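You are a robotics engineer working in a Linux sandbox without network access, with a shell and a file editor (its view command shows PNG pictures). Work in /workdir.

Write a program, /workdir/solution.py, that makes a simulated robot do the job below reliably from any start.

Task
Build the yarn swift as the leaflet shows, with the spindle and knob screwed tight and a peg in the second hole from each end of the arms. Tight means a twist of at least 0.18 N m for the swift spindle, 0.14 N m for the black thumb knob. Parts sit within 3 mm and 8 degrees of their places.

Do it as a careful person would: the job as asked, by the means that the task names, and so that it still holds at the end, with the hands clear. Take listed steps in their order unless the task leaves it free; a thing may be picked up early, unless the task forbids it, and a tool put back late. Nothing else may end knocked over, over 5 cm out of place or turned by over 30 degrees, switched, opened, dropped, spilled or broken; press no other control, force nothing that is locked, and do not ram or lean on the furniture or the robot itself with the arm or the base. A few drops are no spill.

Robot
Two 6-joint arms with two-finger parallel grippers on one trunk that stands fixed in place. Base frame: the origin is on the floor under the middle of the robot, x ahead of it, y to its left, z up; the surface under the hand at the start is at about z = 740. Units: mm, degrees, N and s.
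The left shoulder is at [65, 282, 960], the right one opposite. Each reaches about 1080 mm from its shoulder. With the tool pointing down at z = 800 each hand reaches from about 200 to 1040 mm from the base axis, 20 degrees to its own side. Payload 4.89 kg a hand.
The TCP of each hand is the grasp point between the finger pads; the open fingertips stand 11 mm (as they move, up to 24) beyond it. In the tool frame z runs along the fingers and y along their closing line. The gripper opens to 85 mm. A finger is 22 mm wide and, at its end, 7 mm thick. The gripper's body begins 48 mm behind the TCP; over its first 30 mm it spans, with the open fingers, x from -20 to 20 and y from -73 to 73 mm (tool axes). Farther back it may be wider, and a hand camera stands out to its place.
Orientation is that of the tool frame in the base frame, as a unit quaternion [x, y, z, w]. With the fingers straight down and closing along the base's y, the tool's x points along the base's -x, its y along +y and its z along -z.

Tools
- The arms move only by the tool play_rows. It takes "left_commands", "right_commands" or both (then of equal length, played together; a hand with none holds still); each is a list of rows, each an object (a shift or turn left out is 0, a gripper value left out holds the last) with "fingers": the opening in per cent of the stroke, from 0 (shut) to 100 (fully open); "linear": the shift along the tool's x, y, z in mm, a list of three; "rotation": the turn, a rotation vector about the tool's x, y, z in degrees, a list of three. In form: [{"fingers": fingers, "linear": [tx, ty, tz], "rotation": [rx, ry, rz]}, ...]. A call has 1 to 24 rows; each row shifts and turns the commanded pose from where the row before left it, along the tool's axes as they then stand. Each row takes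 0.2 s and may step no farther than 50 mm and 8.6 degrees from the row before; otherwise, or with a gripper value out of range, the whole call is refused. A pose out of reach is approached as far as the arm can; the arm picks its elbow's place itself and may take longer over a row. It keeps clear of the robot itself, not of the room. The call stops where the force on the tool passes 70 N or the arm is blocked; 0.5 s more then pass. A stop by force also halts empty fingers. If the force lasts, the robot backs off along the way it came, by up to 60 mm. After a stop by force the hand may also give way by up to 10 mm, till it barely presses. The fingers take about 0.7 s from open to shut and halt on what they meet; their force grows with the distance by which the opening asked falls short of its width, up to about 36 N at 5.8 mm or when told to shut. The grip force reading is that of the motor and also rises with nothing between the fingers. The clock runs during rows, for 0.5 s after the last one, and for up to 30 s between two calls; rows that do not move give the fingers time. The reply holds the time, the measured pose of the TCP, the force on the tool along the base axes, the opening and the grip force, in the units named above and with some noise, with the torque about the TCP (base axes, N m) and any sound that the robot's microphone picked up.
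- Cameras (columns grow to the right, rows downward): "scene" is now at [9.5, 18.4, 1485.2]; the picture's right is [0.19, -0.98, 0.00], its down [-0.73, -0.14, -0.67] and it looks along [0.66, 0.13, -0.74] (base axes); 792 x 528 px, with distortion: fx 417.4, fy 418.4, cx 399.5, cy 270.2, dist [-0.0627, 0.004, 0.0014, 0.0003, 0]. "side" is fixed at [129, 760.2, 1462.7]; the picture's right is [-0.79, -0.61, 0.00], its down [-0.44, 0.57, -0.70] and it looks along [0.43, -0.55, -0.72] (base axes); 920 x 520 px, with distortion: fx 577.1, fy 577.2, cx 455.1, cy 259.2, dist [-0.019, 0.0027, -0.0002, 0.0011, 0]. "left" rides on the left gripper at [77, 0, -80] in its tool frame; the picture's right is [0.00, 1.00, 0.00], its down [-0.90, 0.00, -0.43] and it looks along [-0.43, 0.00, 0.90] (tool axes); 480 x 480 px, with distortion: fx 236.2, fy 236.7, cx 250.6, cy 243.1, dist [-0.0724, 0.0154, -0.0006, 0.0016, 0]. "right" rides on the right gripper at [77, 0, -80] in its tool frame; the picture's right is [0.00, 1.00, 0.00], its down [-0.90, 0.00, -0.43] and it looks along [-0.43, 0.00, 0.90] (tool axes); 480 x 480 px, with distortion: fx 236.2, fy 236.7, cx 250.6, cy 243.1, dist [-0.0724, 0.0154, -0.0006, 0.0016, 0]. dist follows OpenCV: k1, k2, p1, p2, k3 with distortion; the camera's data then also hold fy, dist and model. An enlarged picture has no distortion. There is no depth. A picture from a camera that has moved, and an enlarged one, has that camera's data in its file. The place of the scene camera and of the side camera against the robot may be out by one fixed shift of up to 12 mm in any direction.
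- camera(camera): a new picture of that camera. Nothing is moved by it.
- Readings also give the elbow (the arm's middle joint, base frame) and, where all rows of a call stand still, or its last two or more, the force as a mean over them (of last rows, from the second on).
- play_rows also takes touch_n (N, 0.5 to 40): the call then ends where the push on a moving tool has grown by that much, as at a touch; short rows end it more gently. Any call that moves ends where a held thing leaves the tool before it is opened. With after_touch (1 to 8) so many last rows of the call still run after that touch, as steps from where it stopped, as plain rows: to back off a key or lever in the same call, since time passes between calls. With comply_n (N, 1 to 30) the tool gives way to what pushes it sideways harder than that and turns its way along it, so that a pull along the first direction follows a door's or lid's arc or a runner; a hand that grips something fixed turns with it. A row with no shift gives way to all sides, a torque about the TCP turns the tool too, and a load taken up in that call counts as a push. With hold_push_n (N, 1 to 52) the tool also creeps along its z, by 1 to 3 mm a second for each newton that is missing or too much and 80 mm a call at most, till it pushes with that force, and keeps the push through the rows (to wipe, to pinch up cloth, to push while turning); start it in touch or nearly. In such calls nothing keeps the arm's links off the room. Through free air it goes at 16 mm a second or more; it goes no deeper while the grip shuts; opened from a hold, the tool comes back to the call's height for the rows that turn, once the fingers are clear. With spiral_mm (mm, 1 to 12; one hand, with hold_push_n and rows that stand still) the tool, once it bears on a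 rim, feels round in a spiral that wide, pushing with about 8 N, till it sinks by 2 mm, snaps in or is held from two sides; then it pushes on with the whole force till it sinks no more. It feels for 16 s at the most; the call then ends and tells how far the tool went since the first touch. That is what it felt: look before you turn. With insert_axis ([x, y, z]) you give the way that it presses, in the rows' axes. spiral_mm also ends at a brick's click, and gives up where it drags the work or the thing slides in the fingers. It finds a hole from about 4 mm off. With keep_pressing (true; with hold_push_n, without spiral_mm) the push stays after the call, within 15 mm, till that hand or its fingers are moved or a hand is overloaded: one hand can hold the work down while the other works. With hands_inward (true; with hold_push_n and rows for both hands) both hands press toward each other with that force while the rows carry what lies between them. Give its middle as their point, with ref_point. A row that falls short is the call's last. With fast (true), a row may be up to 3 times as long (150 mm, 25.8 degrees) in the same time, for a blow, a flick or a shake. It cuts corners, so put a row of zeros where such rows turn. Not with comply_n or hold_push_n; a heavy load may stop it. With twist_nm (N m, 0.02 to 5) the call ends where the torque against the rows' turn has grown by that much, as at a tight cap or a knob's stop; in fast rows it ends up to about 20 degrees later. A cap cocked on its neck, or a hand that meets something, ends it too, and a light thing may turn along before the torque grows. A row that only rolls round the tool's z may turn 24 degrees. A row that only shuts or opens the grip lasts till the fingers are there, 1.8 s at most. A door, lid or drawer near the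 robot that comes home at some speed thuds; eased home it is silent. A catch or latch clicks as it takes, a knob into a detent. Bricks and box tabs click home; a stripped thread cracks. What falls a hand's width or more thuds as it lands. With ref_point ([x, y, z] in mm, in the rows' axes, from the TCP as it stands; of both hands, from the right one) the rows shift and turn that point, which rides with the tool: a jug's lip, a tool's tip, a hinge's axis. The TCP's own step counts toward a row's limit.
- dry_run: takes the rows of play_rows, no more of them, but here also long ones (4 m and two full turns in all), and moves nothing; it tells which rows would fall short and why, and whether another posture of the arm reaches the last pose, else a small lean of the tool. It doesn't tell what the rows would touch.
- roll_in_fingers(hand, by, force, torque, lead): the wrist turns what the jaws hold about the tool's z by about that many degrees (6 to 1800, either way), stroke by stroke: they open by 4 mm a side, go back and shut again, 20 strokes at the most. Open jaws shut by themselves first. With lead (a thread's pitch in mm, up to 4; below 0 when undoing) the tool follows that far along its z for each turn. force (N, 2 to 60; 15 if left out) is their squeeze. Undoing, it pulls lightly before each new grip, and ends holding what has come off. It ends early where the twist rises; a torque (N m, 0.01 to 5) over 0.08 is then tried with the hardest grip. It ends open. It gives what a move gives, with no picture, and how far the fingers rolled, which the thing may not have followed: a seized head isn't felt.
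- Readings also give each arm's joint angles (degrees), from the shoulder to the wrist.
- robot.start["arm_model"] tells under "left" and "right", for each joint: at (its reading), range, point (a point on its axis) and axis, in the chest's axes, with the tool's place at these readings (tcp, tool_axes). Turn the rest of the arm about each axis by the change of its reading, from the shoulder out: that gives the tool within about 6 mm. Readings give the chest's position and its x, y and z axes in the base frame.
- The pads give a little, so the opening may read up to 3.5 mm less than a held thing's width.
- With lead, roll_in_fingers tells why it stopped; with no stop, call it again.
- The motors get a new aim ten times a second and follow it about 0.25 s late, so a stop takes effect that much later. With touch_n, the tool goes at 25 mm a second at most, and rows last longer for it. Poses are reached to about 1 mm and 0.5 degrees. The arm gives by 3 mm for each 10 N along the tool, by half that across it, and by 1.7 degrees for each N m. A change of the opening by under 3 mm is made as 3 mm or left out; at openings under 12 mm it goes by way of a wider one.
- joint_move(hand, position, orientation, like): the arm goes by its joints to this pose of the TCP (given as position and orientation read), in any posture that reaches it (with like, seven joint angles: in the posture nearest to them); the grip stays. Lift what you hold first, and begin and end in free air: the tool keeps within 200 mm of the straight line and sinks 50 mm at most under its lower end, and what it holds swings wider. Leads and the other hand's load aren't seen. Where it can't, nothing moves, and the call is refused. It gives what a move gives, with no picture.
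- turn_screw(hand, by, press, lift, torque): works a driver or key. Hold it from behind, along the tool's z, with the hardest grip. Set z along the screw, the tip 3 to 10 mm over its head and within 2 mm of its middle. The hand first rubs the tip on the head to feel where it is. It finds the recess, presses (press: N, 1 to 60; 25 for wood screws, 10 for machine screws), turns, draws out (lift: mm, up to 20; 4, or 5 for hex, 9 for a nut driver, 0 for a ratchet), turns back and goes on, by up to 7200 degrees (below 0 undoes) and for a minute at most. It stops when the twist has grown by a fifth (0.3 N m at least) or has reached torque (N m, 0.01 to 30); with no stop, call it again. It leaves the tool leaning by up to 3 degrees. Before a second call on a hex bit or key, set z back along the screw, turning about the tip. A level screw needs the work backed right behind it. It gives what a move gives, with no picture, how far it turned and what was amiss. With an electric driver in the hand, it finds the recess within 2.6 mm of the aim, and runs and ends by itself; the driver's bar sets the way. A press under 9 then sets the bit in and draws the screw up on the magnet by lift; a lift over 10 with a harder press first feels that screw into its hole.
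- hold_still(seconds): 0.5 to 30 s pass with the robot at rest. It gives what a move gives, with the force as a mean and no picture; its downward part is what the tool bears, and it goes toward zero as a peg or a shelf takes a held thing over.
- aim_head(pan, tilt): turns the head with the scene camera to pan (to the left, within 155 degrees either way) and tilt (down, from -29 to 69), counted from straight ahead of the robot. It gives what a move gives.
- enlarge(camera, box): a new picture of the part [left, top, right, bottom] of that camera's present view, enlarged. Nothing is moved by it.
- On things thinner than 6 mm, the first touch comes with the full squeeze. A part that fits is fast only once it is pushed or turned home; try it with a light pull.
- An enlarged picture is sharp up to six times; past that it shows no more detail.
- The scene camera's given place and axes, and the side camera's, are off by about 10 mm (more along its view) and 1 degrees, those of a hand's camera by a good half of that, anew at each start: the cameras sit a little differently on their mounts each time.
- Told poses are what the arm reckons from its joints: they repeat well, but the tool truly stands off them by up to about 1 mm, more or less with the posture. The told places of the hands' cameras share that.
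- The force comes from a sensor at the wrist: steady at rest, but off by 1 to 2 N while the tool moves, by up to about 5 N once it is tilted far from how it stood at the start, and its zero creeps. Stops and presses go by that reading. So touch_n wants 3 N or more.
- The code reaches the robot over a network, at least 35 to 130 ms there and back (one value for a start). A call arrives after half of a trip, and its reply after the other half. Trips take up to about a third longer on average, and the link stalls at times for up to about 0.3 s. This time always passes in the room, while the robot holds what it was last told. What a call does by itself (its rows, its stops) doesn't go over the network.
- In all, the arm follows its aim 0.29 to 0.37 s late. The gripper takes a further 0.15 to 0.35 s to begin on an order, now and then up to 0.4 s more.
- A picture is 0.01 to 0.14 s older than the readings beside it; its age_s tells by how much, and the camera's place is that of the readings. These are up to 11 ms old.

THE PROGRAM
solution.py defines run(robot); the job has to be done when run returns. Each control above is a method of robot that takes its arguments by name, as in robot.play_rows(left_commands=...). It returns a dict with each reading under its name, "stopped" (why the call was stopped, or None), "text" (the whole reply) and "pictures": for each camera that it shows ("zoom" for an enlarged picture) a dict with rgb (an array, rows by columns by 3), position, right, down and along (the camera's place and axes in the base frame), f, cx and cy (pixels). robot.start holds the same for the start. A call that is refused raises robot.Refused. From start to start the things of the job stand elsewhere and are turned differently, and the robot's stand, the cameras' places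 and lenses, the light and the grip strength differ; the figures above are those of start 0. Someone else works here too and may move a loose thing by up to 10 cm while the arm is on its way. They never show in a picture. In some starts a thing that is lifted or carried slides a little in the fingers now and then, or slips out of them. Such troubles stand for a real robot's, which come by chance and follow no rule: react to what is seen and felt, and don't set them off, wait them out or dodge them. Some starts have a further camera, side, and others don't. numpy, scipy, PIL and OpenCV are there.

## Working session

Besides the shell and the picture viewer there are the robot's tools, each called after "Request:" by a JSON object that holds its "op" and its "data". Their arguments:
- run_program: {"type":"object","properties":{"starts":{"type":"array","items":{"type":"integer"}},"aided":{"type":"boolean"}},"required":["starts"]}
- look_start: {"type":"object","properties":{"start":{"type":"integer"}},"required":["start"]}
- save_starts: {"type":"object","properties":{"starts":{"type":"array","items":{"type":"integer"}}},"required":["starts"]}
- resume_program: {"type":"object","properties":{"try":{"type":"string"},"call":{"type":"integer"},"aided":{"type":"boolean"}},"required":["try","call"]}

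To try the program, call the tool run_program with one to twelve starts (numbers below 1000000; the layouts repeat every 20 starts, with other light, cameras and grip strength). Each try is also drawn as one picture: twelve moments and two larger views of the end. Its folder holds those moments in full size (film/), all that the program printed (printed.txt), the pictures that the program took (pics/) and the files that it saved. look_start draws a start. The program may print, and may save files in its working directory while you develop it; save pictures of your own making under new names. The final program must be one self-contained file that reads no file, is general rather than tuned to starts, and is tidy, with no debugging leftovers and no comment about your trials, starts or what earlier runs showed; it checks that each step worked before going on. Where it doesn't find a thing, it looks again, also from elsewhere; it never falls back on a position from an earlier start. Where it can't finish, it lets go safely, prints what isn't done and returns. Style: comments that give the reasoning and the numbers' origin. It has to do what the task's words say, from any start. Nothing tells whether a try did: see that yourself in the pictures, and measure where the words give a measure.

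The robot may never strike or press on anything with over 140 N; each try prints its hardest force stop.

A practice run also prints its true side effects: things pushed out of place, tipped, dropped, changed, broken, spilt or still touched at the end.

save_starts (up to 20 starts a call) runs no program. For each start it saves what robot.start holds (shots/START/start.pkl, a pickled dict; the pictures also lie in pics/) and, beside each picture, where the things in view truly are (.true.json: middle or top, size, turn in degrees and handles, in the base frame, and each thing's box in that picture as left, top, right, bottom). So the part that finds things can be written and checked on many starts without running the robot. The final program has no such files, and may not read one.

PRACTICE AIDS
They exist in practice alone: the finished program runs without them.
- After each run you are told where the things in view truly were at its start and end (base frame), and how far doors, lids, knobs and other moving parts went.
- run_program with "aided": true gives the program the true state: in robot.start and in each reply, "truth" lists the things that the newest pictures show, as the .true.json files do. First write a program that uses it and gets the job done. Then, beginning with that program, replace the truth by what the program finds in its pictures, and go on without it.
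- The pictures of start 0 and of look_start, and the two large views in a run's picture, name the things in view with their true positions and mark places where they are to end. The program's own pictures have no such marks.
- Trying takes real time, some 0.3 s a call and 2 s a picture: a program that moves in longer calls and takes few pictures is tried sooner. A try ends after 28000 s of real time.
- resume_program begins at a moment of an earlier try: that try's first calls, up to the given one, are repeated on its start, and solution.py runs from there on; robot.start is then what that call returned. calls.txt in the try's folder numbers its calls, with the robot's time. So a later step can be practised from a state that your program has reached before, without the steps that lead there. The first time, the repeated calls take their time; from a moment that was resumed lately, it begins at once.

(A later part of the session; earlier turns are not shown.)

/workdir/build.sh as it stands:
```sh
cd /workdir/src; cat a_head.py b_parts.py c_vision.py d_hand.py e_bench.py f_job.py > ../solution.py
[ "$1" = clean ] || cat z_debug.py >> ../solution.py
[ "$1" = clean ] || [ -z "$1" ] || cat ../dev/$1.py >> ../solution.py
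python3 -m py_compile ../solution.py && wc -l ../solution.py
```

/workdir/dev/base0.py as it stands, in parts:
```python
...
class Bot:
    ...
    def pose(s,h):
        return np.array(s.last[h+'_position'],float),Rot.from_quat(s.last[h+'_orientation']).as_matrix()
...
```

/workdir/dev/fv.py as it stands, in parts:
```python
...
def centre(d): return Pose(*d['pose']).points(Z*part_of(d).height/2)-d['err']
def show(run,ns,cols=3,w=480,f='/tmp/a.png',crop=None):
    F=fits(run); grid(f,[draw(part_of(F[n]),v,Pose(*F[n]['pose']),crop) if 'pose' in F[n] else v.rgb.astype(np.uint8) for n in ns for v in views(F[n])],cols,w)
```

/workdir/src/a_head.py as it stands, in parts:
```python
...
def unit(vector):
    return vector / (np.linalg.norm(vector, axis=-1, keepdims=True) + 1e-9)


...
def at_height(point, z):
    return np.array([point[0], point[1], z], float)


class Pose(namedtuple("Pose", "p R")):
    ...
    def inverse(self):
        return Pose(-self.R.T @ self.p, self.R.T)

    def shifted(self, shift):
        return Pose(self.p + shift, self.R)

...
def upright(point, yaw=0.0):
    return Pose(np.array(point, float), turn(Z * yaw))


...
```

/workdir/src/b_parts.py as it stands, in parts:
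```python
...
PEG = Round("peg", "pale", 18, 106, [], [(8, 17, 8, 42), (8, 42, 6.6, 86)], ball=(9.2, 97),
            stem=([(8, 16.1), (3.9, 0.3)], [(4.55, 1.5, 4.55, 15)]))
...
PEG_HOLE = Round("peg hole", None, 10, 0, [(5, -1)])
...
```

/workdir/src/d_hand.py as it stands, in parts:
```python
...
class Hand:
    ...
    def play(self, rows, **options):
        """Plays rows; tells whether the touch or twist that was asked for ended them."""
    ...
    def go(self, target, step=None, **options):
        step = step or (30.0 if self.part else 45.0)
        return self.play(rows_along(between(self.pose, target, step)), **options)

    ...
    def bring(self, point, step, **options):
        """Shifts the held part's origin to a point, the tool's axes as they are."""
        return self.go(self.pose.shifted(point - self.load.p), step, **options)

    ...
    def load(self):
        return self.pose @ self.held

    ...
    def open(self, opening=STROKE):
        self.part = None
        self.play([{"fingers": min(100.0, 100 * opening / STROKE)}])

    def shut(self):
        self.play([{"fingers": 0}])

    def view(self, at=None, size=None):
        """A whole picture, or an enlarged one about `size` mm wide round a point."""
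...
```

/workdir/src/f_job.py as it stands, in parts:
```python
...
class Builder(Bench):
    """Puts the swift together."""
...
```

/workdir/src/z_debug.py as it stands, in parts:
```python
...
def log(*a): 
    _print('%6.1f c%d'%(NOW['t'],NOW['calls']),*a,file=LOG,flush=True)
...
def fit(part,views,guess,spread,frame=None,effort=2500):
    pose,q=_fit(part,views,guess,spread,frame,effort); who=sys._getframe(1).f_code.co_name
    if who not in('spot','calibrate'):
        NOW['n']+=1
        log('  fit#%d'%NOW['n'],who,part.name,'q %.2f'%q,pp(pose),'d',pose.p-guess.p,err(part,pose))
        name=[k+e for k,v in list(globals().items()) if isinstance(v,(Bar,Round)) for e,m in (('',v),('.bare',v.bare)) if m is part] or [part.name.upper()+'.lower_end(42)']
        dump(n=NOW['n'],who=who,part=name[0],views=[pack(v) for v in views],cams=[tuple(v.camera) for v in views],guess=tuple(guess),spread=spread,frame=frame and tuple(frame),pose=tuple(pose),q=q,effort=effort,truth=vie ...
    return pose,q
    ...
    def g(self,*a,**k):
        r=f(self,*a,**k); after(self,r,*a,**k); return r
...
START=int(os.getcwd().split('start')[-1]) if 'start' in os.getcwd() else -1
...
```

```bash
cd /workdir && cat > dev/xl.py <<'EOF'

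# ---- experiment helpers
MOUNTS={11:([5.77,-5.3,-11.25,-0.09,-0.28,0.69],[2.0,0.14,-4.01,-0.53,-0.14,-0.01]),3:([4.76,7.15,4.64,0.13,-0.03,0.53],[-5.25,-0.6,5.3,-0.38,-0.31,-0.37])}
def setup(robot):
    b=Builder(robot); b.left.mount,b.right.mount=map(np.array,MOUNTS[START]); return b
def tr(tag=''):
    A=NOW.get('truth',[])
    s=' '.join('%s %s t%s y%s'%(k,[int(c) for c in t['centre']],int(t['tilt']),int(t['yaw'])) for k in ('notched','pale','dark','knob','peg') for t in A if k in t['name'].split())
    log(tag,s)
SHOT=[0]
def save(v,tag=''):
    SHOT[0]+=1; cv2.imwrite('x%03d.jpg'%SHOT[0],v.rgb[...,::-1].astype(np.uint8)); tr('x%03d %s'%(SHOT[0],tag))
EOF
cat > dev/p1_body.py <<'EOF'
def _run(robot):
    b=setup(robot); L,R=b.left,b.right
    c=np.array([674,139,829.]); h=np.array([756,41,829.])
    save(L.view(h+Z*10,70),'mouth'); save(R.view(h,60),'mouth r'); save(L.view(c+Z*20,420),'all')
    R.play([{"fingers":38,"linear":[0,0,0.01]}])
    for k in range(12): save(L.view(c+Z*20,420),'after')
    save(L.view(h+Z*10,70),'mouth')
    for k in range(3):
        robot.hold_still(seconds=1); save(L.view(c+Z*20,420),'later')
    R.go(R.pose.shifted(Z*70),20.0)
    for k in range(3):
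        save(L.view(c+Z*20,420),'raised'); robot.hold_still(seconds=1)
EOF
cat dev/xl.py dev/p1_body.py > dev/p1.py; sh build.sh p1
```

```text
1705 ../solution.py
```

Request:
{"op": "resume_program", "data": {"try": "017_start11", "call": 698, "aided": true}}

```text
start 11: the program ran to its end; ended at 1104 s after 34 calls; force stops 0; side effects: none; picture: runs/018_start11/film.png
truly, at the start (base frame, mm): notched swift foot middle [726.0, 231.0, 752.0], turned -4.0 degrees; swift cross foot middle [759.0, 365.0, 757.0], turned 157.0 degrees; wooden spacer middle [596.0, -125.0, 757.0], turned -164.0 degrees; nylon bearing ring middle [592.0, -63.0, 750.0], turned -12.0 degrees; brass washer middle [593.0, -282.0, 744.0], turned 98.0 degrees; pale swift arm middle [760.0, 623.0, 753.0], turned 6.0 degrees; dark swift arm middle [745.0, 490.0, 755.0], turned 0.0 degrees; yarn peg middle [849.0, -63.0, 800.0], turned -97.0 degrees; yarn peg middle [839.0, -138.0, 800.0], turned -97.0 degrees; yarn peg middle [830.0, -212.0, 800.0], turned -97.0 degrees; yarn peg middle [751.0, -202.0, 800.0], turned -97.0 degrees; swift spindle middle [769.0, -53.0, 801.0], turned -97.0 degrees; black thumb knob middle [608.0, -211.0, 756.0], turned -3.0 degrees; parts board middle [725.0, -123.0, 754.0], turned -97.0 degrees; parts board middle [745.0, 490.0, 743.0], turned -90.0 degrees
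truly, at the end (base frame, mm): notched swift foot middle [670.0, 140.0, 752.0], turned -74.0 degrees; swift cross foot middle [670.0, 140.0, 752.0], turned -164.0 degrees; wooden spacer middle [670.0, 140.0, 791.0], turned -170.0 degrees; nylon bearing ring middle [670.0, 140.0, 806.0], turned -14.0 degrees; brass washer middle [670.0, 140.0, 833.0], turned 94.0 degrees; pale swift arm middle [671.0, 139.0, 820.0], turned -46.0 degrees; dark swift arm middle [670.0, 139.0, 820.0], turned 44.0 degrees; yarn peg middle [750.0, 330.0, 751.0], turned 158.0 degrees; yarn peg middle [784.0, 6.0, 749.0], turned -95.0 degrees; yarn peg middle [830.0, -212.0, 800.0], turned -97.0 degrees; yarn peg middle [634.0, -46.0, 755.0], turned -128.0 degrees; swift spindle middle [670.0, 140.0, 796.0], turned -149.0 degrees; black thumb knob middle [670.0, 140.0, 849.0], turned 112.0 degrees; parts board middle [725.0, -124.0, 754.0], turned -97.0 degrees; parts board middle [745.0, 490.0, 743.0], turned -90.0 degrees; leaflet middle [1052.0, 289.0, 873.0], turned -87.0 degrees
```

```bash
cd /workdir; cut -c1-260 runs/018_start11/log.txt; cat > dev/g.py <<'EOF'
import sys,cv2,numpy as np
# g.py run cols w n1 n2 ...
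run,cols,w=sys.argv[1],int(sys.argv[2]),int(sys.argv[3]); ims=[]
for n in sys.argv[4:]:
    im=cv2.resize(cv2.imread(f'/workdir/runs/{run}/x{int(n):03d}.jpg'),(w,w),interpolation=cv2.INTER_AREA); cv2.putText(im,n,(4,16),0,.6,(0,255,255),2); ims.append(im)
while len(ims)%cols: ims.append(ims[0]*0)
cv2.imwrite('/tmp/a.png',np.vstack([np.hstack(ims[i:i+cols]) for i in range(0,len(ims),cols)]))
EOF
python3 dev/g.py 018_start11 4 380 1 2 3 4 5 6 7 8 10 13 16 19
```

```text
1088.7 c5 x001 mouth notched [674, 140, 752] t0 y-75 pale [674, 140, 820] t0 y-50 dark [674, 140, 820] t0 y40 knob [674, 140, 849] t0 y112 peg [772, 222, 866] t0 y-71 peg [593, 239, 866] t0 y-110 peg [830, -212, 800] t0 y-97 peg [755, 42, 878] t1 y-97
1088.7 c6 x002 mouth r notched [674, 140, 752] t0 y-75 pale [674, 140, 820] t0 y-50 dark [674, 140, 820] t0 y40 knob [674, 140, 849] t0 y112 peg [772, 222, 866] t0 y-71 peg [593, 239, 866] t0 y-110 peg [830, -212, 800] t0 y-97 peg [755, 42, 878] t1 y-97
1088.7 c7 x003 all notched [674, 140, 752] t0 y-75 pale [674, 140, 820] t0 y-50 dark [674, 140, 820] t0 y40 knob [674, 140, 849] t0 y112 peg [772, 222, 866] t0 y-71 peg [593, 239, 866] t0 y-110 peg [830, -212, 800] t0 y-97 peg [755, 42, 878] t1 y-97
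1090.5 c9 x004 after notched [671, 141, 752] t0 y-74 pale [671, 141, 820] t0 y-53 dark [671, 141, 821] t2 y37 knob [671, 141, 849] t0 y112 peg [766, 214, 875] t9 y-87 peg [669, 163, 891] t93 y-139 peg [830, -212, 800] t0 y-97 peg [727, 46, 888] t27 y-116
1090.5 c10 x005 after notched [670, 140, 752] t0 y-74 pale [670, 140, 820] t0 y-52 dark [670, 140, 820] t0 y39 knob [670, 140, 849] t0 y112 peg [774, 222, 868] t6 y-88 peg [745, 141, 850] t128 y139 peg [830, -212, 800] t0 y-97 peg [689, 47, 835] t94 y-86
1090.5 c11 x006 after notched [670, 140, 752] t0 y-74 pale [670, 140, 820] t1 y-50 dark [670, 140, 820] t2 y40 knob [670, 140, 849] t0 y112 peg [764, 225, 870] t6 y-76 peg [792, 136, 806] t119 y112 peg [830, -212, 800] t0 y-97 peg [677, 47, 829] t148 y-62
1090.5 c12 x007 after notched [670, 140, 752] t0 y-74 pale [670, 141, 820] t0 y-49 dark [670, 141, 821] t3 y41 knob [670, 140, 849] t0 y112 peg [767, 229, 861] t6 y-53 peg [791, 143, 770] t117 y129 peg [830, -212, 800] t0 y-97 peg [685, 45, 784] t135 y-67
1090.5 c13 x008 after notched [670, 140, 752] t0 y-74 pale [670, 140, 820] t1 y-48 dark [671, 140, 820] t1 y42 knob [670, 140, 849] t0 y112 peg [766, 227, 867] t2 y-47 peg [786, 146, 774] t94 y78 peg [830, -212, 800] t0 y-97 peg [681, 25, 774] t98 y47
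1090.5 c14 x009 after notched [670, 140, 752] t0 y-74 pale [670, 140, 820] t1 y-48 dark [670, 140, 820] t1 y42 knob [670, 140, 849] t0 y112 peg [766, 226, 866] t0 y-54 peg [786, 143, 769] t101 y103 peg [830, -212, 800] t0 y-97 peg [673, 7, 772] t93 y63
1090.5 c15 x010 after notched [670, 140, 752] t0 y-74 pale [671, 140, 820] t1 y-47 dark [671, 140, 820] t1 y42 knob [670, 140, 849] t0 y112 peg [771, 224, 864] t6 y-71 peg [779, 126, 751] t90 y95 peg [830, -212, 800] t0 y-97 peg [659, -16, 754] t89 y-132
1090.5 c16 x011 after notched [670, 140, 752] t0 y-74 pale [670, 140, 820] t0 y-48 dark [670, 140, 820] t1 y43 knob [670, 140, 849] t0 y112 peg [763, 231, 868] t5 y-71 peg [781, 110, 750] t91 y-82 peg [830, -212, 800] t0 y-97 peg [650, -26, 755] t89 y50
1090.5 c17 x012 after notched [670, 140, 752] t0 y-74 pale [671, 140, 820] t1 y-46 dark [671, 140, 820] t1 y44 knob [670, 140, 849] t0 y112 peg [767, 228, 865] t6 y-68 peg [782, 98, 748] t89 y-84 peg [830, -212, 800] t0 y-97 peg [644, -33, 755] t89 y50
1090.5 c18 x013 after notched [670, 140, 752] t0 y-74 pale [671, 139, 820] t1 y-46 dark [671, 139, 821] t3 y44 knob [670, 140, 849] t0 y112 peg [765, 245, 888] t18 y-78 peg [783, 85, 749] t89 y93 peg [830, -212, 800] t0 y-97 peg [639, -40, 755] t89 y-126
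1090.5 c19 x014 after notched [670, 140, 752] t0 y-74 pale [671, 139, 820] t0 y-46 dark [670, 139, 820] t1 y44 knob [670, 140, 849] t0 y112 peg [771, 320, 877] t99 y128 peg [784, 71, 749] t89 y93 peg [830, -212, 800] t0 y-97 peg [635, -44, 755] t89 y-128
1090.5 c20 x015 after notched [670, 140, 752] t0 y-74 pale [671, 139, 820] t0 y-46 dark [670, 139, 820] t0 y44 knob [670, 140, 849] t0 y112 peg [772, 364, 806] t143 y116 peg [784, 61, 749] t89 y-96 peg [830, -212, 800] t0 y-97 peg [634, -46, 755] t89 y-128
1090.5 c21 x016 mouth notched [670, 140, 752] t0 y-74 pale [671, 139, 820] t0 y-46 dark [670, 139, 820] t0 y44 knob [670, 140, 849] t0 y112 peg [762, 350, 780] t120 y130 peg [785, 51, 749] t89 y-89 peg [830, -212, 800] t0 y-97 peg [634, -46, 755] t89 y-128
1093.6 c23 x017 later notched [670, 140, 752] t0 y-74 pale [671, 139, 820] t0 y-46 dark [670, 139, 820] t0 y44 knob [670, 140, 849] t0 y112 peg [750, 330, 751] t85 y158 peg [784, 6, 749] t89 y-95 peg [830, -212, 800] t0 y-97 peg [634, -46, 755] t89 y-128
1095.3 c25 x018 later notched [670, 140, 752] t0 y-74 pale [671, 139, 820] t0 y-46 dark [670, 139, 820] t0 y44 knob [670, 140, 849] t0 y112 peg [750, 330, 751] t85 y158 peg [784, 6, 749] t89 y-95 peg [830, -212, 800] t0 y-97 peg [634, -46, 755] t89 y-128
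1097.0 c27 x019 later notched [670, 140, 752] t0 y-74 pale [671, 139, 820] t0 y-46 dark [670, 139, 820] t0 y44 knob [670, 140, 849] t0 y112 peg [750, 330, 751] t85 y158 peg [784, 6, 749] t89 y-95 peg [830, -212, 800] t0 y-97 peg [634, -46, 755] t89 y-128
1098.7 c29 x020 raised notched [670, 140, 752] t0 y-74 pale [671, 139, 820] t0 y-46 dark [670, 139, 820] t0 y44 knob [670, 140, 849] t0 y112 peg [750, 330, 751] t85 y158 peg [784, 6, 749] t89 y-95 peg [830, -212, 800] t0 y-97 peg [634, -46, 755] t89 y-128
1100.3 c31 x021 raised notched [670, 140, 752] t0 y-74 pale [671, 139, 820] t0 y-46 dark [670, 139, 820] t0 y44 knob [670, 140, 849] t0 y112 peg [750, 330, 751] t85 y158 peg [784, 6, 749] t89 y-95 peg [830, -212, 800] t0 y-97 peg [634, -46, 755] t89 y-128
1102.1 c33 x022 raised notched [670, 140, 752] t0 y-74 pale [671, 139, 820] t0 y-46 dark [670, 139, 820] t0 y44 knob [670, 140, 849] t0 y112 peg [750, 330, 751] t85 y158 peg [784, 6, 749] t89 y-95 peg [830, -212, 800] t0 y-97 peg [634, -46, 755] t89 y-128
1103.8 c34 real 29.26251745223999 cpu 0.345837038
```

View /tmp/a.png

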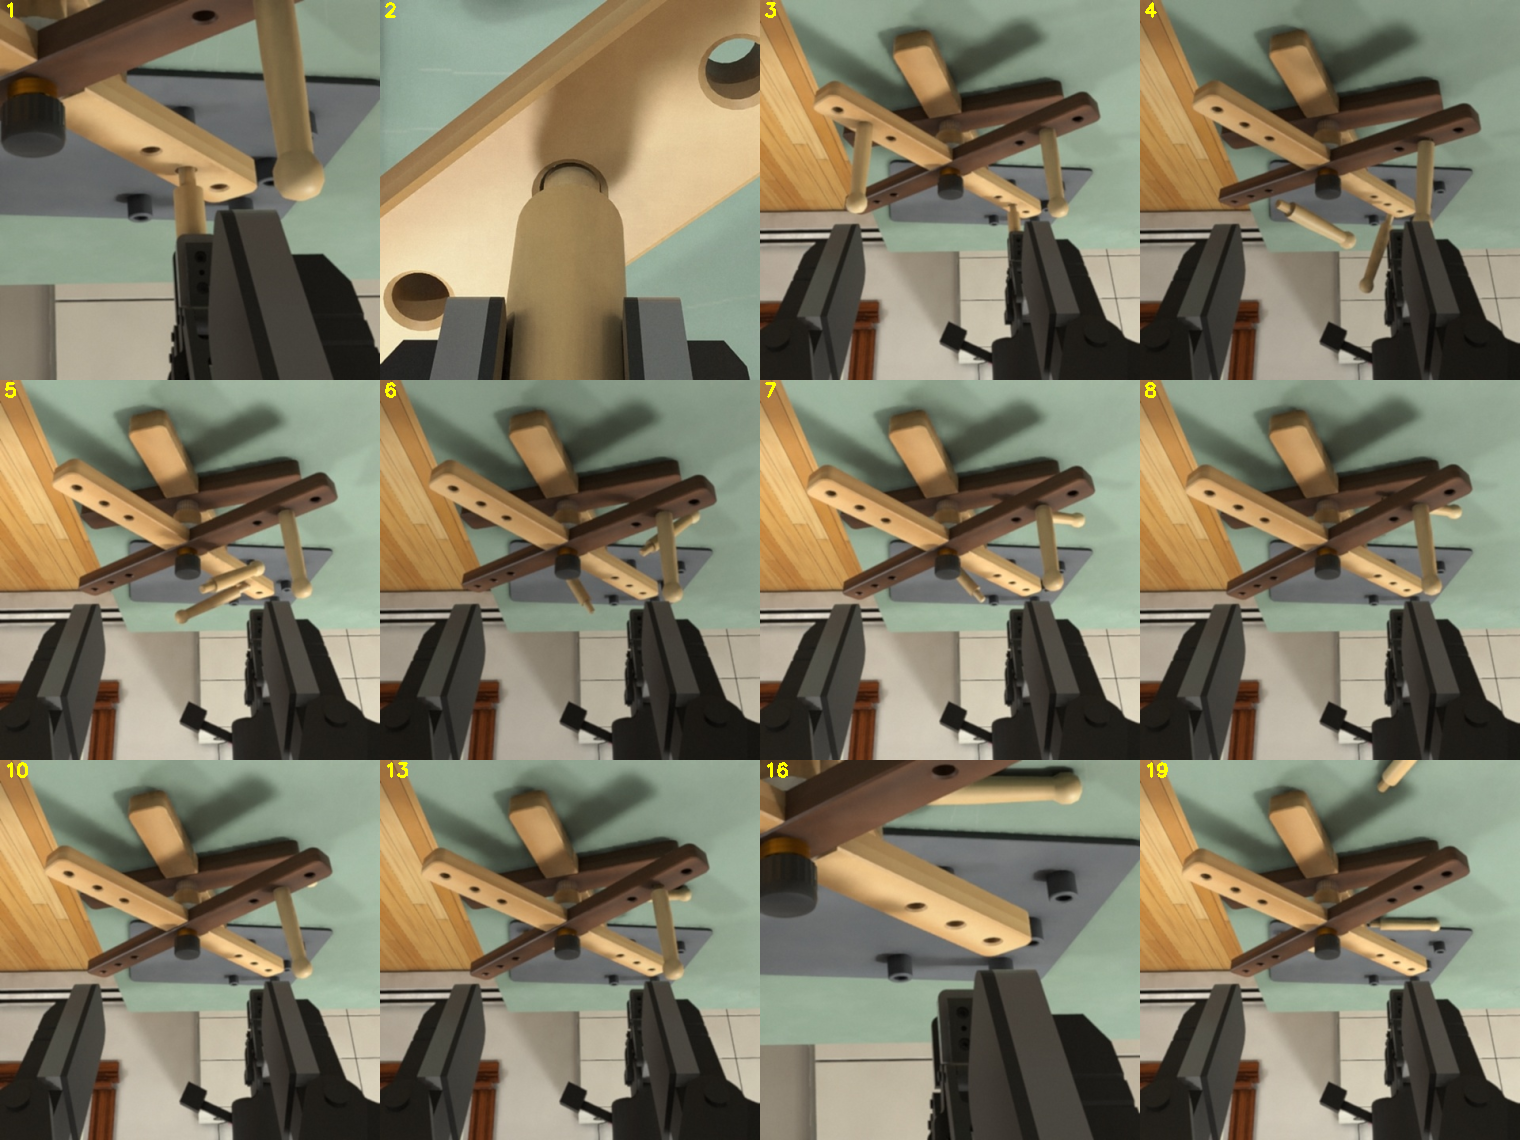

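```bash
cd /workdir
cat >> dev/xl.py <<'EOF'
def brief(tag=''):
    A=NOW.get('truth',[])
    s=' '.join('%s t%d y%d'%(k,t['tilt'],t['yaw']) for k in ('pale','dark') for t in A if k in t['name'].split())
    s+=' | '+' '.join('%s t%d'%([int(c) for c in t['centre']],t['tilt']) for t in A if 'peg' in t['name'] and t['centre'][1]>-200)
    log(tag,s)
def npegs(): return sum('peg' in t['name'] and t['centre'][2]>850 for t in NOW['truth'])
_log=log
def log(*a):
    if not str(a[0]).startswith('  '): _log(*a)
EOF
cat > dev/p2_body.py <<'EOF'
def _run(robot):
    b=setup(robot); L,R=b.left,b.right
    c=np.array([674,139,829.]); h=np.array([756.1,41,829.])
    R.part=PEG; R.held=R.pose.inverse()@upright([756.3,41,824.9])
    def see(tag): L.view(c+Z*20,420); brief(tag+' off %s F %s'%(R.load.p-h,R.force))
    rad=unit(h-c); tan=np.cross(Z,rad)
    for off in (0*rad, rad*0.8, -rad*0.8, tan*1.0, rad*1.4, -rad*1.4):
        log('=== offset',off)
        for z in (832,830.5,829.5): R.bring(at_height(h+off,z),3.0)
        for z in (826,823,820,817,815,813.5):
            R.bring(at_height(h+off,z),1.0,touch_n=4); see('down')
        for z in (817,822): R.bring(at_height(h+off,z),1.0); see('up')
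        R.bring(at_height(h+off,834),1.0); see('out')
        if npegs()<3: return
        h=fit(PEG_HOLE,[R.view(h,60)],upright(h),(3,3,0,0,0,0),effort=1200)[0].p; log('hole',h)
EOF
cat > xp.sh <<'EOF'
cd /workdir; cat dev/xl.py dev/$1_body.py > dev/$1.py; sh build.sh $1
EOF
sh xp.sh p2
```

```text
1717 ../solution.py
```

Request:
{"op": "resume_program", "data": {"try": "017_start11", "call": 698, "aided": true}}

```text
start 11: the program ran to its end; ended at 1148 s after 69 calls; force stops 0; side effects: swift peg3 is still touched; picture: runs/019_start11/film.png
truly, at the start (base frame, mm): notched swift foot middle [726.0, 231.0, 752.0], turned -4.0 degrees; swift cross foot middle [759.0, 365.0, 757.0], turned 157.0 degrees; wooden spacer middle [596.0, -125.0, 757.0], turned -164.0 degrees; nylon bearing ring middle [592.0, -63.0, 750.0], turned -12.0 degrees; brass washer middle [593.0, -282.0, 744.0], turned 98.0 degrees; pale swift arm middle [760.0, 623.0, 753.0], turned 6.0 degrees; dark swift arm middle [745.0, 490.0, 755.0], turned 0.0 degrees; yarn peg middle [849.0, -63.0, 800.0], turned -97.0 degrees; yarn peg middle [839.0, -138.0, 800.0], turned -97.0 degrees; yarn peg middle [830.0, -212.0, 800.0], turned -97.0 degrees; yarn peg middle [751.0, -202.0, 800.0], turned -97.0 degrees; swift spindle middle [769.0, -53.0, 801.0], turned -97.0 degrees; black thumb knob middle [608.0, -211.0, 756.0], turned -3.0 degrees; parts board middle [725.0, -123.0, 754.0], turned -97.0 degrees; parts board middle [745.0, 490.0, 743.0], turned -90.0 degrees
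truly, at the end (base frame, mm): notched swift foot middle [667.0, 138.0, 752.0], turned -73.0 degrees; swift cross foot middle [667.0, 138.0, 752.0], turned -162.0 degrees; wooden spacer middle [667.0, 138.0, 791.0], turned -168.0 degrees; nylon bearing ring middle [667.0, 138.0, 806.0], turned -15.0 degrees; brass washer middle [667.0, 138.0, 833.0], turned 112.0 degrees; pale swift arm middle [667.0, 138.0, 820.0], turned -49.0 degrees; dark swift arm middle [667.0, 138.0, 820.0], turned 41.0 degrees; yarn peg middle [933.0, 507.0, 749.0], turned 6.0 degrees; yarn peg middle [584.0, 234.0, 866.0], turned -88.0 degrees; yarn peg middle [830.0, -212.0, 800.0], turned -97.0 degrees; yarn peg middle [755.0, 42.0, 886.0], turned -103.0 degrees; swift spindle middle [667.0, 138.0, 796.0], turned -148.0 degrees; black thumb knob middle [667.0, 138.0, 849.0], turned 114.0 degrees; parts board middle [725.0, -124.0, 754.0], turned -97.0 degrees; parts board middle [745.0, 490.0, 743.0], turned -90.0 degrees; leaflet middle [1052.0, 289.0, 873.0], turned -87.0 degrees
```

```bash
cd /workdir; cut -c1-220 runs/019_start11/log.txt
```

```text
1088.7 c4 === offset [ 0. -0.  0.]
1093.7 c9 down off [-0.5 -0.8 -2.6] F [ 0.2 -0.2  1. ] pale t0 y-51 dark t0 y40 | [772, 222, 866] t0 [593, 239, 866] t0 [755, 41, 880] t1
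1095.4 c11 down off [-0.1  0.1 -6.2] F [0.3 0.1 0.8] pale t0 y-51 dark t0 y40 | [772, 222, 866] t0 [593, 239, 866] t0 [755, 42, 876] t1
1096.8 c13 down off [-0.1  0.3 -8.2] F [ 0.1 -0.3  1.1] pale t0 y-51 dark t0 y40 | [772, 222, 866] t0 [593, 239, 866] t0 [755, 42, 874] t1
1098.6 c15 down off [ -0.1   0.2 -12.5] F [ 0.2 -0.3  1.4] pale t0 y-51 dark t0 y40 | [772, 222, 866] t0 [593, 239, 866] t0 [755, 42, 870] t1
1099.8 c17 down off [  0.3  -0.5 -14.3] F [ 0.3 -0.3  1.4] pale t0 y-51 dark t0 y40 | [772, 222, 866] t0 [593, 239, 866] t0 [755, 41, 868] t1
1101.1 c19 down off [  0.1   0.3 -15.3] F [ 0.6 -0.5  1.1] pale t0 y-50 dark t0 y40 | [772, 223, 866] t0 [592, 239, 866] t0 [755, 42, 867] t1
1102.8 c21 up off [  0.3  -0.4 -12.3] F [0.4 0.1 0.8] pale t0 y-50 dark t0 y40 | [772, 223, 866] t0 [592, 239, 866] t0 [755, 41, 870] t1
1104.9 c23 up off [-0.2  0.6 -6.6] F [ 0.4 -0.1  0.3] pale t0 y-50 dark t0 y40 | [772, 223, 866] t0 [592, 239, 866] t0 [755, 42, 875] t1
1108.2 c25 out off [-0.7 -0.6  5. ] F [ 0.4 -0.2  0. ] pale t0 y-50 dark t0 y40 | [772, 222, 866] t0 [593, 239, 866] t0 [755, 41, 887] t1
1108.2 c26 hole [756.3  40.7 829. ]
1108.2 c26 === offset [ 0.5 -0.6  0. ]
1113.2 c31 down off [ 0.6 -0.3 -3. ] F [ 0.2 -0.4  1.2] pale t0 y-50 dark t0 y40 | [772, 222, 866] t0 [592, 239, 866] t0 [756, 41, 879] t1
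1114.9 c33 down off [ 0.4 -0.3 -6.5] F [-0.1  0.1  1.1] pale t0 y-50 dark t0 y40 | [772, 222, 866] t0 [592, 239, 866] t0 [756, 41, 876] t1
1116.4 c35 down off [ 0.4 -0.9 -8.5] F [-0.2  0.9  1.3] pale t1 y-51 dark t1 y40 | [773, 221, 866] t1 [593, 239, 867] t1 [756, 40, 874] t0
1118.1 c37 down off [  1.   -0.9 -12.5] F [-0.1  0.1  1.4] pale t0 y-51 dark t0 y40 | [773, 222, 866] t0 [593, 239, 866] t0 [756, 41, 870] t0
1119.4 c39 down off [  0.6  -0.8 -13.5] F [ 0.1 -0.1  1.3] pale t0 y-51 dark t0 y40 | [773, 222, 866] t0 [593, 239, 866] t0 [756, 41, 869] t0
1120.9 c41 down off [  0.7  -0.1 -16.1] F [ 0.4 -0.3  1.2] pale t0 y-51 dark t0 y40 | [772, 222, 866] t0 [593, 239, 866] t0 [756, 41, 866] t0
1122.8 c43 up off [  0.8  -0.3 -12.4] F [ 0.2 -0.3  0.7] pale t0 y-51 dark t0 y40 | [772, 222, 866] t0 [593, 239, 866] t0 [756, 41, 870] t0
1124.8 c45 up off [ 0.4 -1.2 -6.9] F [0.5 0.2 0.5] pale t0 y-51 dark t0 y40 | [773, 222, 866] t0 [593, 239, 866] t0 [756, 40, 875] t0
1128.1 c47 out off [ 0.4 -1.1  5.7] F [0.5 0.1 0.6] pale t0 y-51 dark t0 y40 | [773, 222, 866] t0 [593, 239, 866] t0 [756, 40, 888] t0
1128.1 c48 hole [755.7  40.3 829. ]
1128.1 c48 === offset [-0.5  0.6 -0. ]
1133.2 c53 down off [-0.2  0.7 -2.6] F [ 0.7 -0.5  1.5] pale t0 y-51 dark t0 y39 | [773, 221, 866] t0 [594, 239, 867] t0 [755, 41, 880] t0
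1134.9 c55 down off [-1.   0.6 -5.2] F [ 1.6 -1.   1.9] pale t2 y-51 dark t2 y39 | [775, 220, 865] t2 [595, 239, 870] t2 [754, 42, 877] t1
1136.6 c57 down off [-0.7  0.4 -9. ] F [ 0.8 -1.   2.6] pale t4 y-51 dark t4 y39 | [775, 219, 865] t4 [596, 238, 874] t4 [754, 42, 873] t1
1138.2 c59 down off [ -1.1   0.8 -13.7] F [-0.2 -0.5  0.4] pale t1 y-51 dark t1 y38 | [772, 215, 869] t6 [590, 240, 866] t3 [754, 42, 869] t1
1139.3 c61 down off [  0.1   1.2 -13.5] F [0.3 0.  0.7] pale t0 y-52 dark t2 y39 | [774, 218, 863] t4 [597, 242, 866] t2 [755, 42, 868] t2
1140.8 c63 down off [ -0.9   0.1 -15.4] F [ 0.3 -0.3  0.9] pale t0 y-49 dark t0 y40 | [906, 501, 753] t92 [584, 235, 866] t0 [754, 41, 866] t4
1142.5 c65 up off [ -0.1   0.3 -12.1] F [ 0.4 -0.1  0.6] pale t0 y-49 dark t0 y41 | [933, 507, 749] t89 [584, 234, 866] t0 [755, 41, 869] t4
1144.5 c67 up off [-0.3  0.2 -7. ] F [ 0.3 -0.3  0.1] pale t0 y-49 dark t0 y41 | [933, 507, 749] t89 [584, 234, 866] t0 [755, 41, 874] t4
1148.0 c69 out off [-0.4  1.1  5. ] F [ 0.6 -0.2  0.3] pale t0 y-49 dark t0 y41 | [933, 507, 749] t89 [584, 234, 866] t0 [755, 42, 886] t4
1148.0 c69 real 114.6923406124115 cpu 0.788594424
```

```bash
cd /workdir
cat > dev/p3_body.py <<'EOF'
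def _run(robot):
    b=setup(robot); L,R=b.left,b.right
    c=np.array([674,139,829.]); h=np.array([756.1,41,829.])
    R.part=PEG; R.held=R.pose.inverse()@upright([756.3,41,824.9])
    def see(tag): L.view(c+Z*20,420); brief(tag+' off %s F %s w %.1f'%(R.load.p-h,R.force,R.width))
    rad=unit(h-c); tan=np.cross(Z,rad)
    R.bring(h+Z*16,1.5); see('up')
    R.play([{"fingers":100*16.6/85}]); see('loose')
    save(L.view(h+Z*70,150)); save(R.view(h+Z*70,160))
    R.play([{}]*3); see('loose')
    z=[t for t in NOW['truth'] if 'peg' in t['name'] and np.linalg.norm(t['centre'][:2]-h[:2])<20][0]['centre'][2]-53
    log('hangs at',z,'drop',R.load.p[2]-z)
    if z<820: return
    R.held=R.pose.inverse()@upright(at_height(R.load.p,z))
    for off in (0*rad, -rad*0.8, rad*1.4, -rad*1.4, tan*1.4,-tan*1.4,-rad*2):
        log('=== offset',off)
        for z in (832,830.5,829.5): R.bring(at_height(h+off,z),3.0)
        for z in (826,821,813.5):
            R.bring(at_height(h+off,z),1.0); see('down')
        R.bring(at_height(h+off,834),2.0); see('out')
        if npegs()<3: return
        h=fit(PEG_HOLE,[R.view(h,60)],upright(h),(3,3,0,0,0,0),effort=1200)[0].p; log('hole',h)
EOF
sh xp.sh p3
```

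```text
1724 ../solution.py
```

Request:
{"op": "resume_program", "data": {"try": "017_start11", "call": 698, "aided": true}}

```text
start 11: the program ran to its end; ended at 1096 s after 12 calls; force stops 0; side effects: swift peg3 is still touched; picture: runs/020_start11/film.png
truly, at the start (base frame, mm): notched swift foot middle [726.0, 231.0, 752.0], turned -4.0 degrees; swift cross foot middle [759.0, 365.0, 757.0], turned 157.0 degrees; wooden spacer middle [596.0, -125.0, 757.0], turned -164.0 degrees; nylon bearing ring middle [592.0, -63.0, 750.0], turned -12.0 degrees; brass washer middle [593.0, -282.0, 744.0], turned 98.0 degrees; pale swift arm middle [760.0, 623.0, 753.0], turned 6.0 degrees; dark swift arm middle [745.0, 490.0, 755.0], turned 0.0 degrees; yarn peg middle [849.0, -63.0, 800.0], turned -97.0 degrees; yarn peg middle [839.0, -138.0, 800.0], turned -97.0 degrees; yarn peg middle [830.0, -212.0, 800.0], turned -97.0 degrees; yarn peg middle [751.0, -202.0, 800.0], turned -97.0 degrees; swift spindle middle [769.0, -53.0, 801.0], turned -97.0 degrees; black thumb knob middle [608.0, -211.0, 756.0], turned -3.0 degrees; parts board middle [725.0, -123.0, 754.0], turned -97.0 degrees; parts board middle [745.0, 490.0, 743.0], turned -90.0 degrees
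truly, at the end (base frame, mm): notched swift foot middle [673.0, 139.0, 752.0], turned -74.0 degrees; swift cross foot middle [673.0, 139.0, 752.0], turned -164.0 degrees; wooden spacer middle [673.0, 139.0, 791.0], turned -170.0 degrees; nylon bearing ring middle [672.0, 139.0, 806.0], turned -19.0 degrees; brass washer middle [673.0, 140.0, 833.0], turned 95.0 degrees; pale swift arm middle [672.0, 139.0, 820.0], turned -49.0 degrees; dark swift arm middle [673.0, 139.0, 820.0], turned 40.0 degrees; yarn peg middle [851.0, 256.0, 749.0], turned -67.0 degrees; yarn peg middle [589.0, 236.0, 866.0], turned -83.0 degrees; yarn peg middle [830.0, -212.0, 800.0], turned -97.0 degrees; yarn peg middle [757.0, 42.0, 866.0], turned 151.0 degrees; swift spindle middle [673.0, 139.0, 796.0], turned -150.0 degrees; black thumb knob middle [673.0, 139.0, 849.0], turned 112.0 degrees; parts board middle [725.0, -124.0, 754.0], turned -97.0 degrees; parts board middle [745.0, 490.0, 743.0], turned -90.0 degrees; leaflet middle [1052.0, 289.0, 873.0], turned -87.0 degrees
```

```bash
cd /workdir; cut -c1-220 runs/020_start11/log.txt; python3 dev/g.py 020_start11 2 480 1 2
```

```text
1092.4 c6 up off [ 0.1  0.8 15.3] F [ 0.  -0.5  0.6] w 15.5 pale t0 y-50 dark t0 y40 | [772, 222, 866] t0 [593, 239, 866] t0 [755, 43, 897] t1
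1094.1 c8 loose off [ 0.1  0.8 15.4] F [ 0.3 -0.6  0.9] w 17.7 pale t0 y-49 dark t0 y40 | [851, 256, 749] t90 [589, 237, 866] t1 [757, 42, 866] t1
1094.1 c9 x001  notched [673, 139, 752] t0 y-74 pale [672, 139, 820] t0 y-49 dark [673, 139, 820] t0 y40 knob [673, 139, 849] t0 y112 peg [851, 256, 749] t89 y-67 peg [589, 236, 866] t1 y-83 peg [830, -212, 800] t0 y-97 
1094.1 c10 x002  notched [673, 139, 752] t0 y-74 pale [672, 139, 820] t0 y-49 dark [673, 139, 820] t0 y40 knob [673, 139, 849] t0 y112 peg [851, 256, 749] t89 y-67 peg [589, 235, 866] t1 y-83 peg [830, -212, 800] t0 y-97
1095.8 c12 loose off [ 0.1  0.8 15.4] F [ 0.1 -0.5  0.9] w 17.7 pale t0 y-49 dark t0 y40 | [851, 256, 749] t89 [589, 236, 866] t0 [757, 42, 866] t1
1095.8 c12 hangs at 813.0 drop 31.399999999999977
1095.8 c12 real 19.19994616508484 cpu 0.1358333260000001
```

View /tmp/a.png

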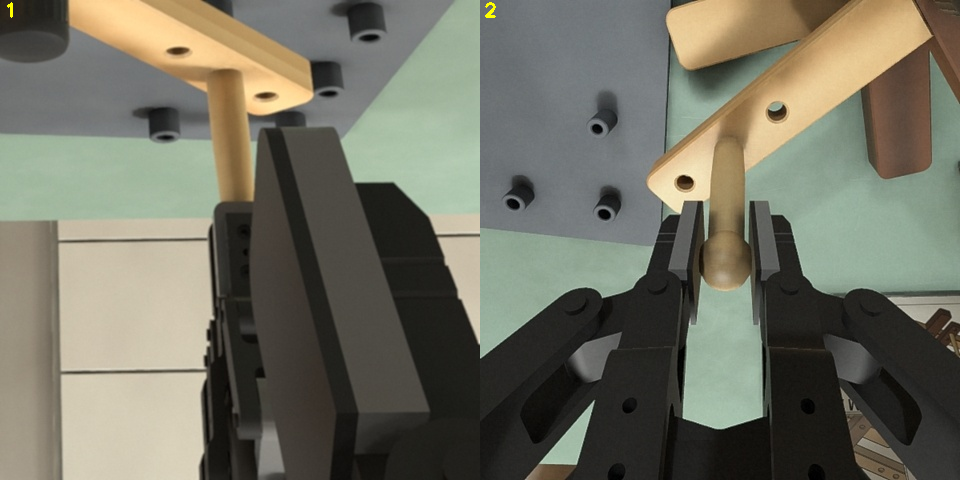

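```bash
cd /workdir
cat > dev/p4_body.py <<'EOF'
def _run(robot):
    b=setup(robot); L,R=b.left,b.right
    c=np.array([674,139,829.]); h=np.array([756.1,41,829.])
    R.part=PEG; R.held=R.pose.inverse()@upright([756.3,41,824.9])
    def see(tag): L.view(c+Z*20,420); brief(tag+' off %s F %s w %.1f'%(R.load.p-h,R.force,R.width))
    rad=unit(h-c); tan=np.cross(Z,rad)
    R.bring(h+Z*50,1.5); see('up')
    for st,n in ((1.5,14),(-3,7),(0.6,12)):
        p0=R.load.p; out=[]
        for k in range(n):
            R.play([{'linear':[0,0,st]}]); out.append(R.load.p-p0+Z*st*(k+1))
        log('step',st); log(np.array(out).T)
    for d in (X,-X,Y,-Y):
        p0=R.load.p; out=[]
        for k in range(7):
            R.play([{'linear':(R.pose.R.T@d*0.25).tolist()}]); out.append(R.load.p-p0)
        log('side',d); log(np.array(out).T)
    out=[]
    for k in range(5): R.play([{}]); out.append(np.r_[R.load.p-p0,R.force])
    for k in range(5): R.play([{}]*5); out.append(np.r_[R.load.p-p0,R.force])
    log('still'); log(np.array(out).T)
    off=rad*0.5
    for z in (836,832,830.5,829.5): R.bring(at_height(h+off,z),3.0)
    R.bring(at_height(h+off,813.8),1.0); see('down')
    for d in (1,1,1,2,2,2,3,3,3,4,4,4,6,6,6):
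        R.open(24); see('released %d'%d)
        if npegs()<3: return
        R.shut(); R.play([{'linear':[0,0,-1]}]*d); see('raised')
EOF
sh xp.sh p4
```

```text
1730 ../solution.py
```

Request:
{"op": "resume_program", "data": {"try": "017_start11", "call": 698, "aided": true}}

```text
start 11: the program ran to its end; ended at 1250 s after 159 calls; force stops 0; side effects: swift peg3 is still touched; picture: runs/021_start11/film.png
truly, at the start (base frame, mm): notched swift foot middle [726.0, 231.0, 752.0], turned -4.0 degrees; swift cross foot middle [759.0, 365.0, 757.0], turned 157.0 degrees; wooden spacer middle [596.0, -125.0, 757.0], turned -164.0 degrees; nylon bearing ring middle [592.0, -63.0, 750.0], turned -12.0 degrees; brass washer middle [593.0, -282.0, 744.0], turned 98.0 degrees; pale swift arm middle [760.0, 623.0, 753.0], turned 6.0 degrees; dark swift arm middle [745.0, 490.0, 755.0], turned 0.0 degrees; yarn peg middle [849.0, -63.0, 800.0], turned -97.0 degrees; yarn peg middle [839.0, -138.0, 800.0], turned -97.0 degrees; yarn peg middle [830.0, -212.0, 800.0], turned -97.0 degrees; yarn peg middle [751.0, -202.0, 800.0], turned -97.0 degrees; swift spindle middle [769.0, -53.0, 801.0], turned -97.0 degrees; black thumb knob middle [608.0, -211.0, 756.0], turned -3.0 degrees; parts board middle [725.0, -123.0, 754.0], turned -97.0 degrees; parts board middle [745.0, 490.0, 743.0], turned -90.0 degrees
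truly, at the end (base frame, mm): notched swift foot middle [674.0, 140.0, 752.0], turned -75.0 degrees; swift cross foot middle [674.0, 140.0, 752.0], turned -164.0 degrees; wooden spacer middle [674.0, 139.0, 791.0], turned -170.0 degrees; nylon bearing ring middle [674.0, 140.0, 806.0], turned -18.0 degrees; brass washer middle [674.0, 140.0, 833.0], turned 95.0 degrees; pale swift arm middle [674.0, 140.0, 820.0], turned -51.0 degrees; dark swift arm middle [674.0, 140.0, 820.0], turned 40.0 degrees; yarn peg middle [773.0, 222.0, 866.0], turned -72.0 degrees; yarn peg middle [593.0, 239.0, 866.0], turned -111.0 degrees; yarn peg middle [830.0, -212.0, 800.0], turned -97.0 degrees; yarn peg middle [755.0, 41.0, 872.0], turned -105.0 degrees; swift spindle middle [674.0, 140.0, 796.0], turned -150.0 degrees; black thumb knob middle [674.0, 140.0, 849.0], turned 112.0 degrees; parts board middle [725.0, -124.0, 754.0], turned -97.0 degrees; parts board middle [745.0, 490.0, 743.0], turned -90.0 degrees; leaflet middle [1052.0, 289.0, 873.0], turned -87.0 degrees
```

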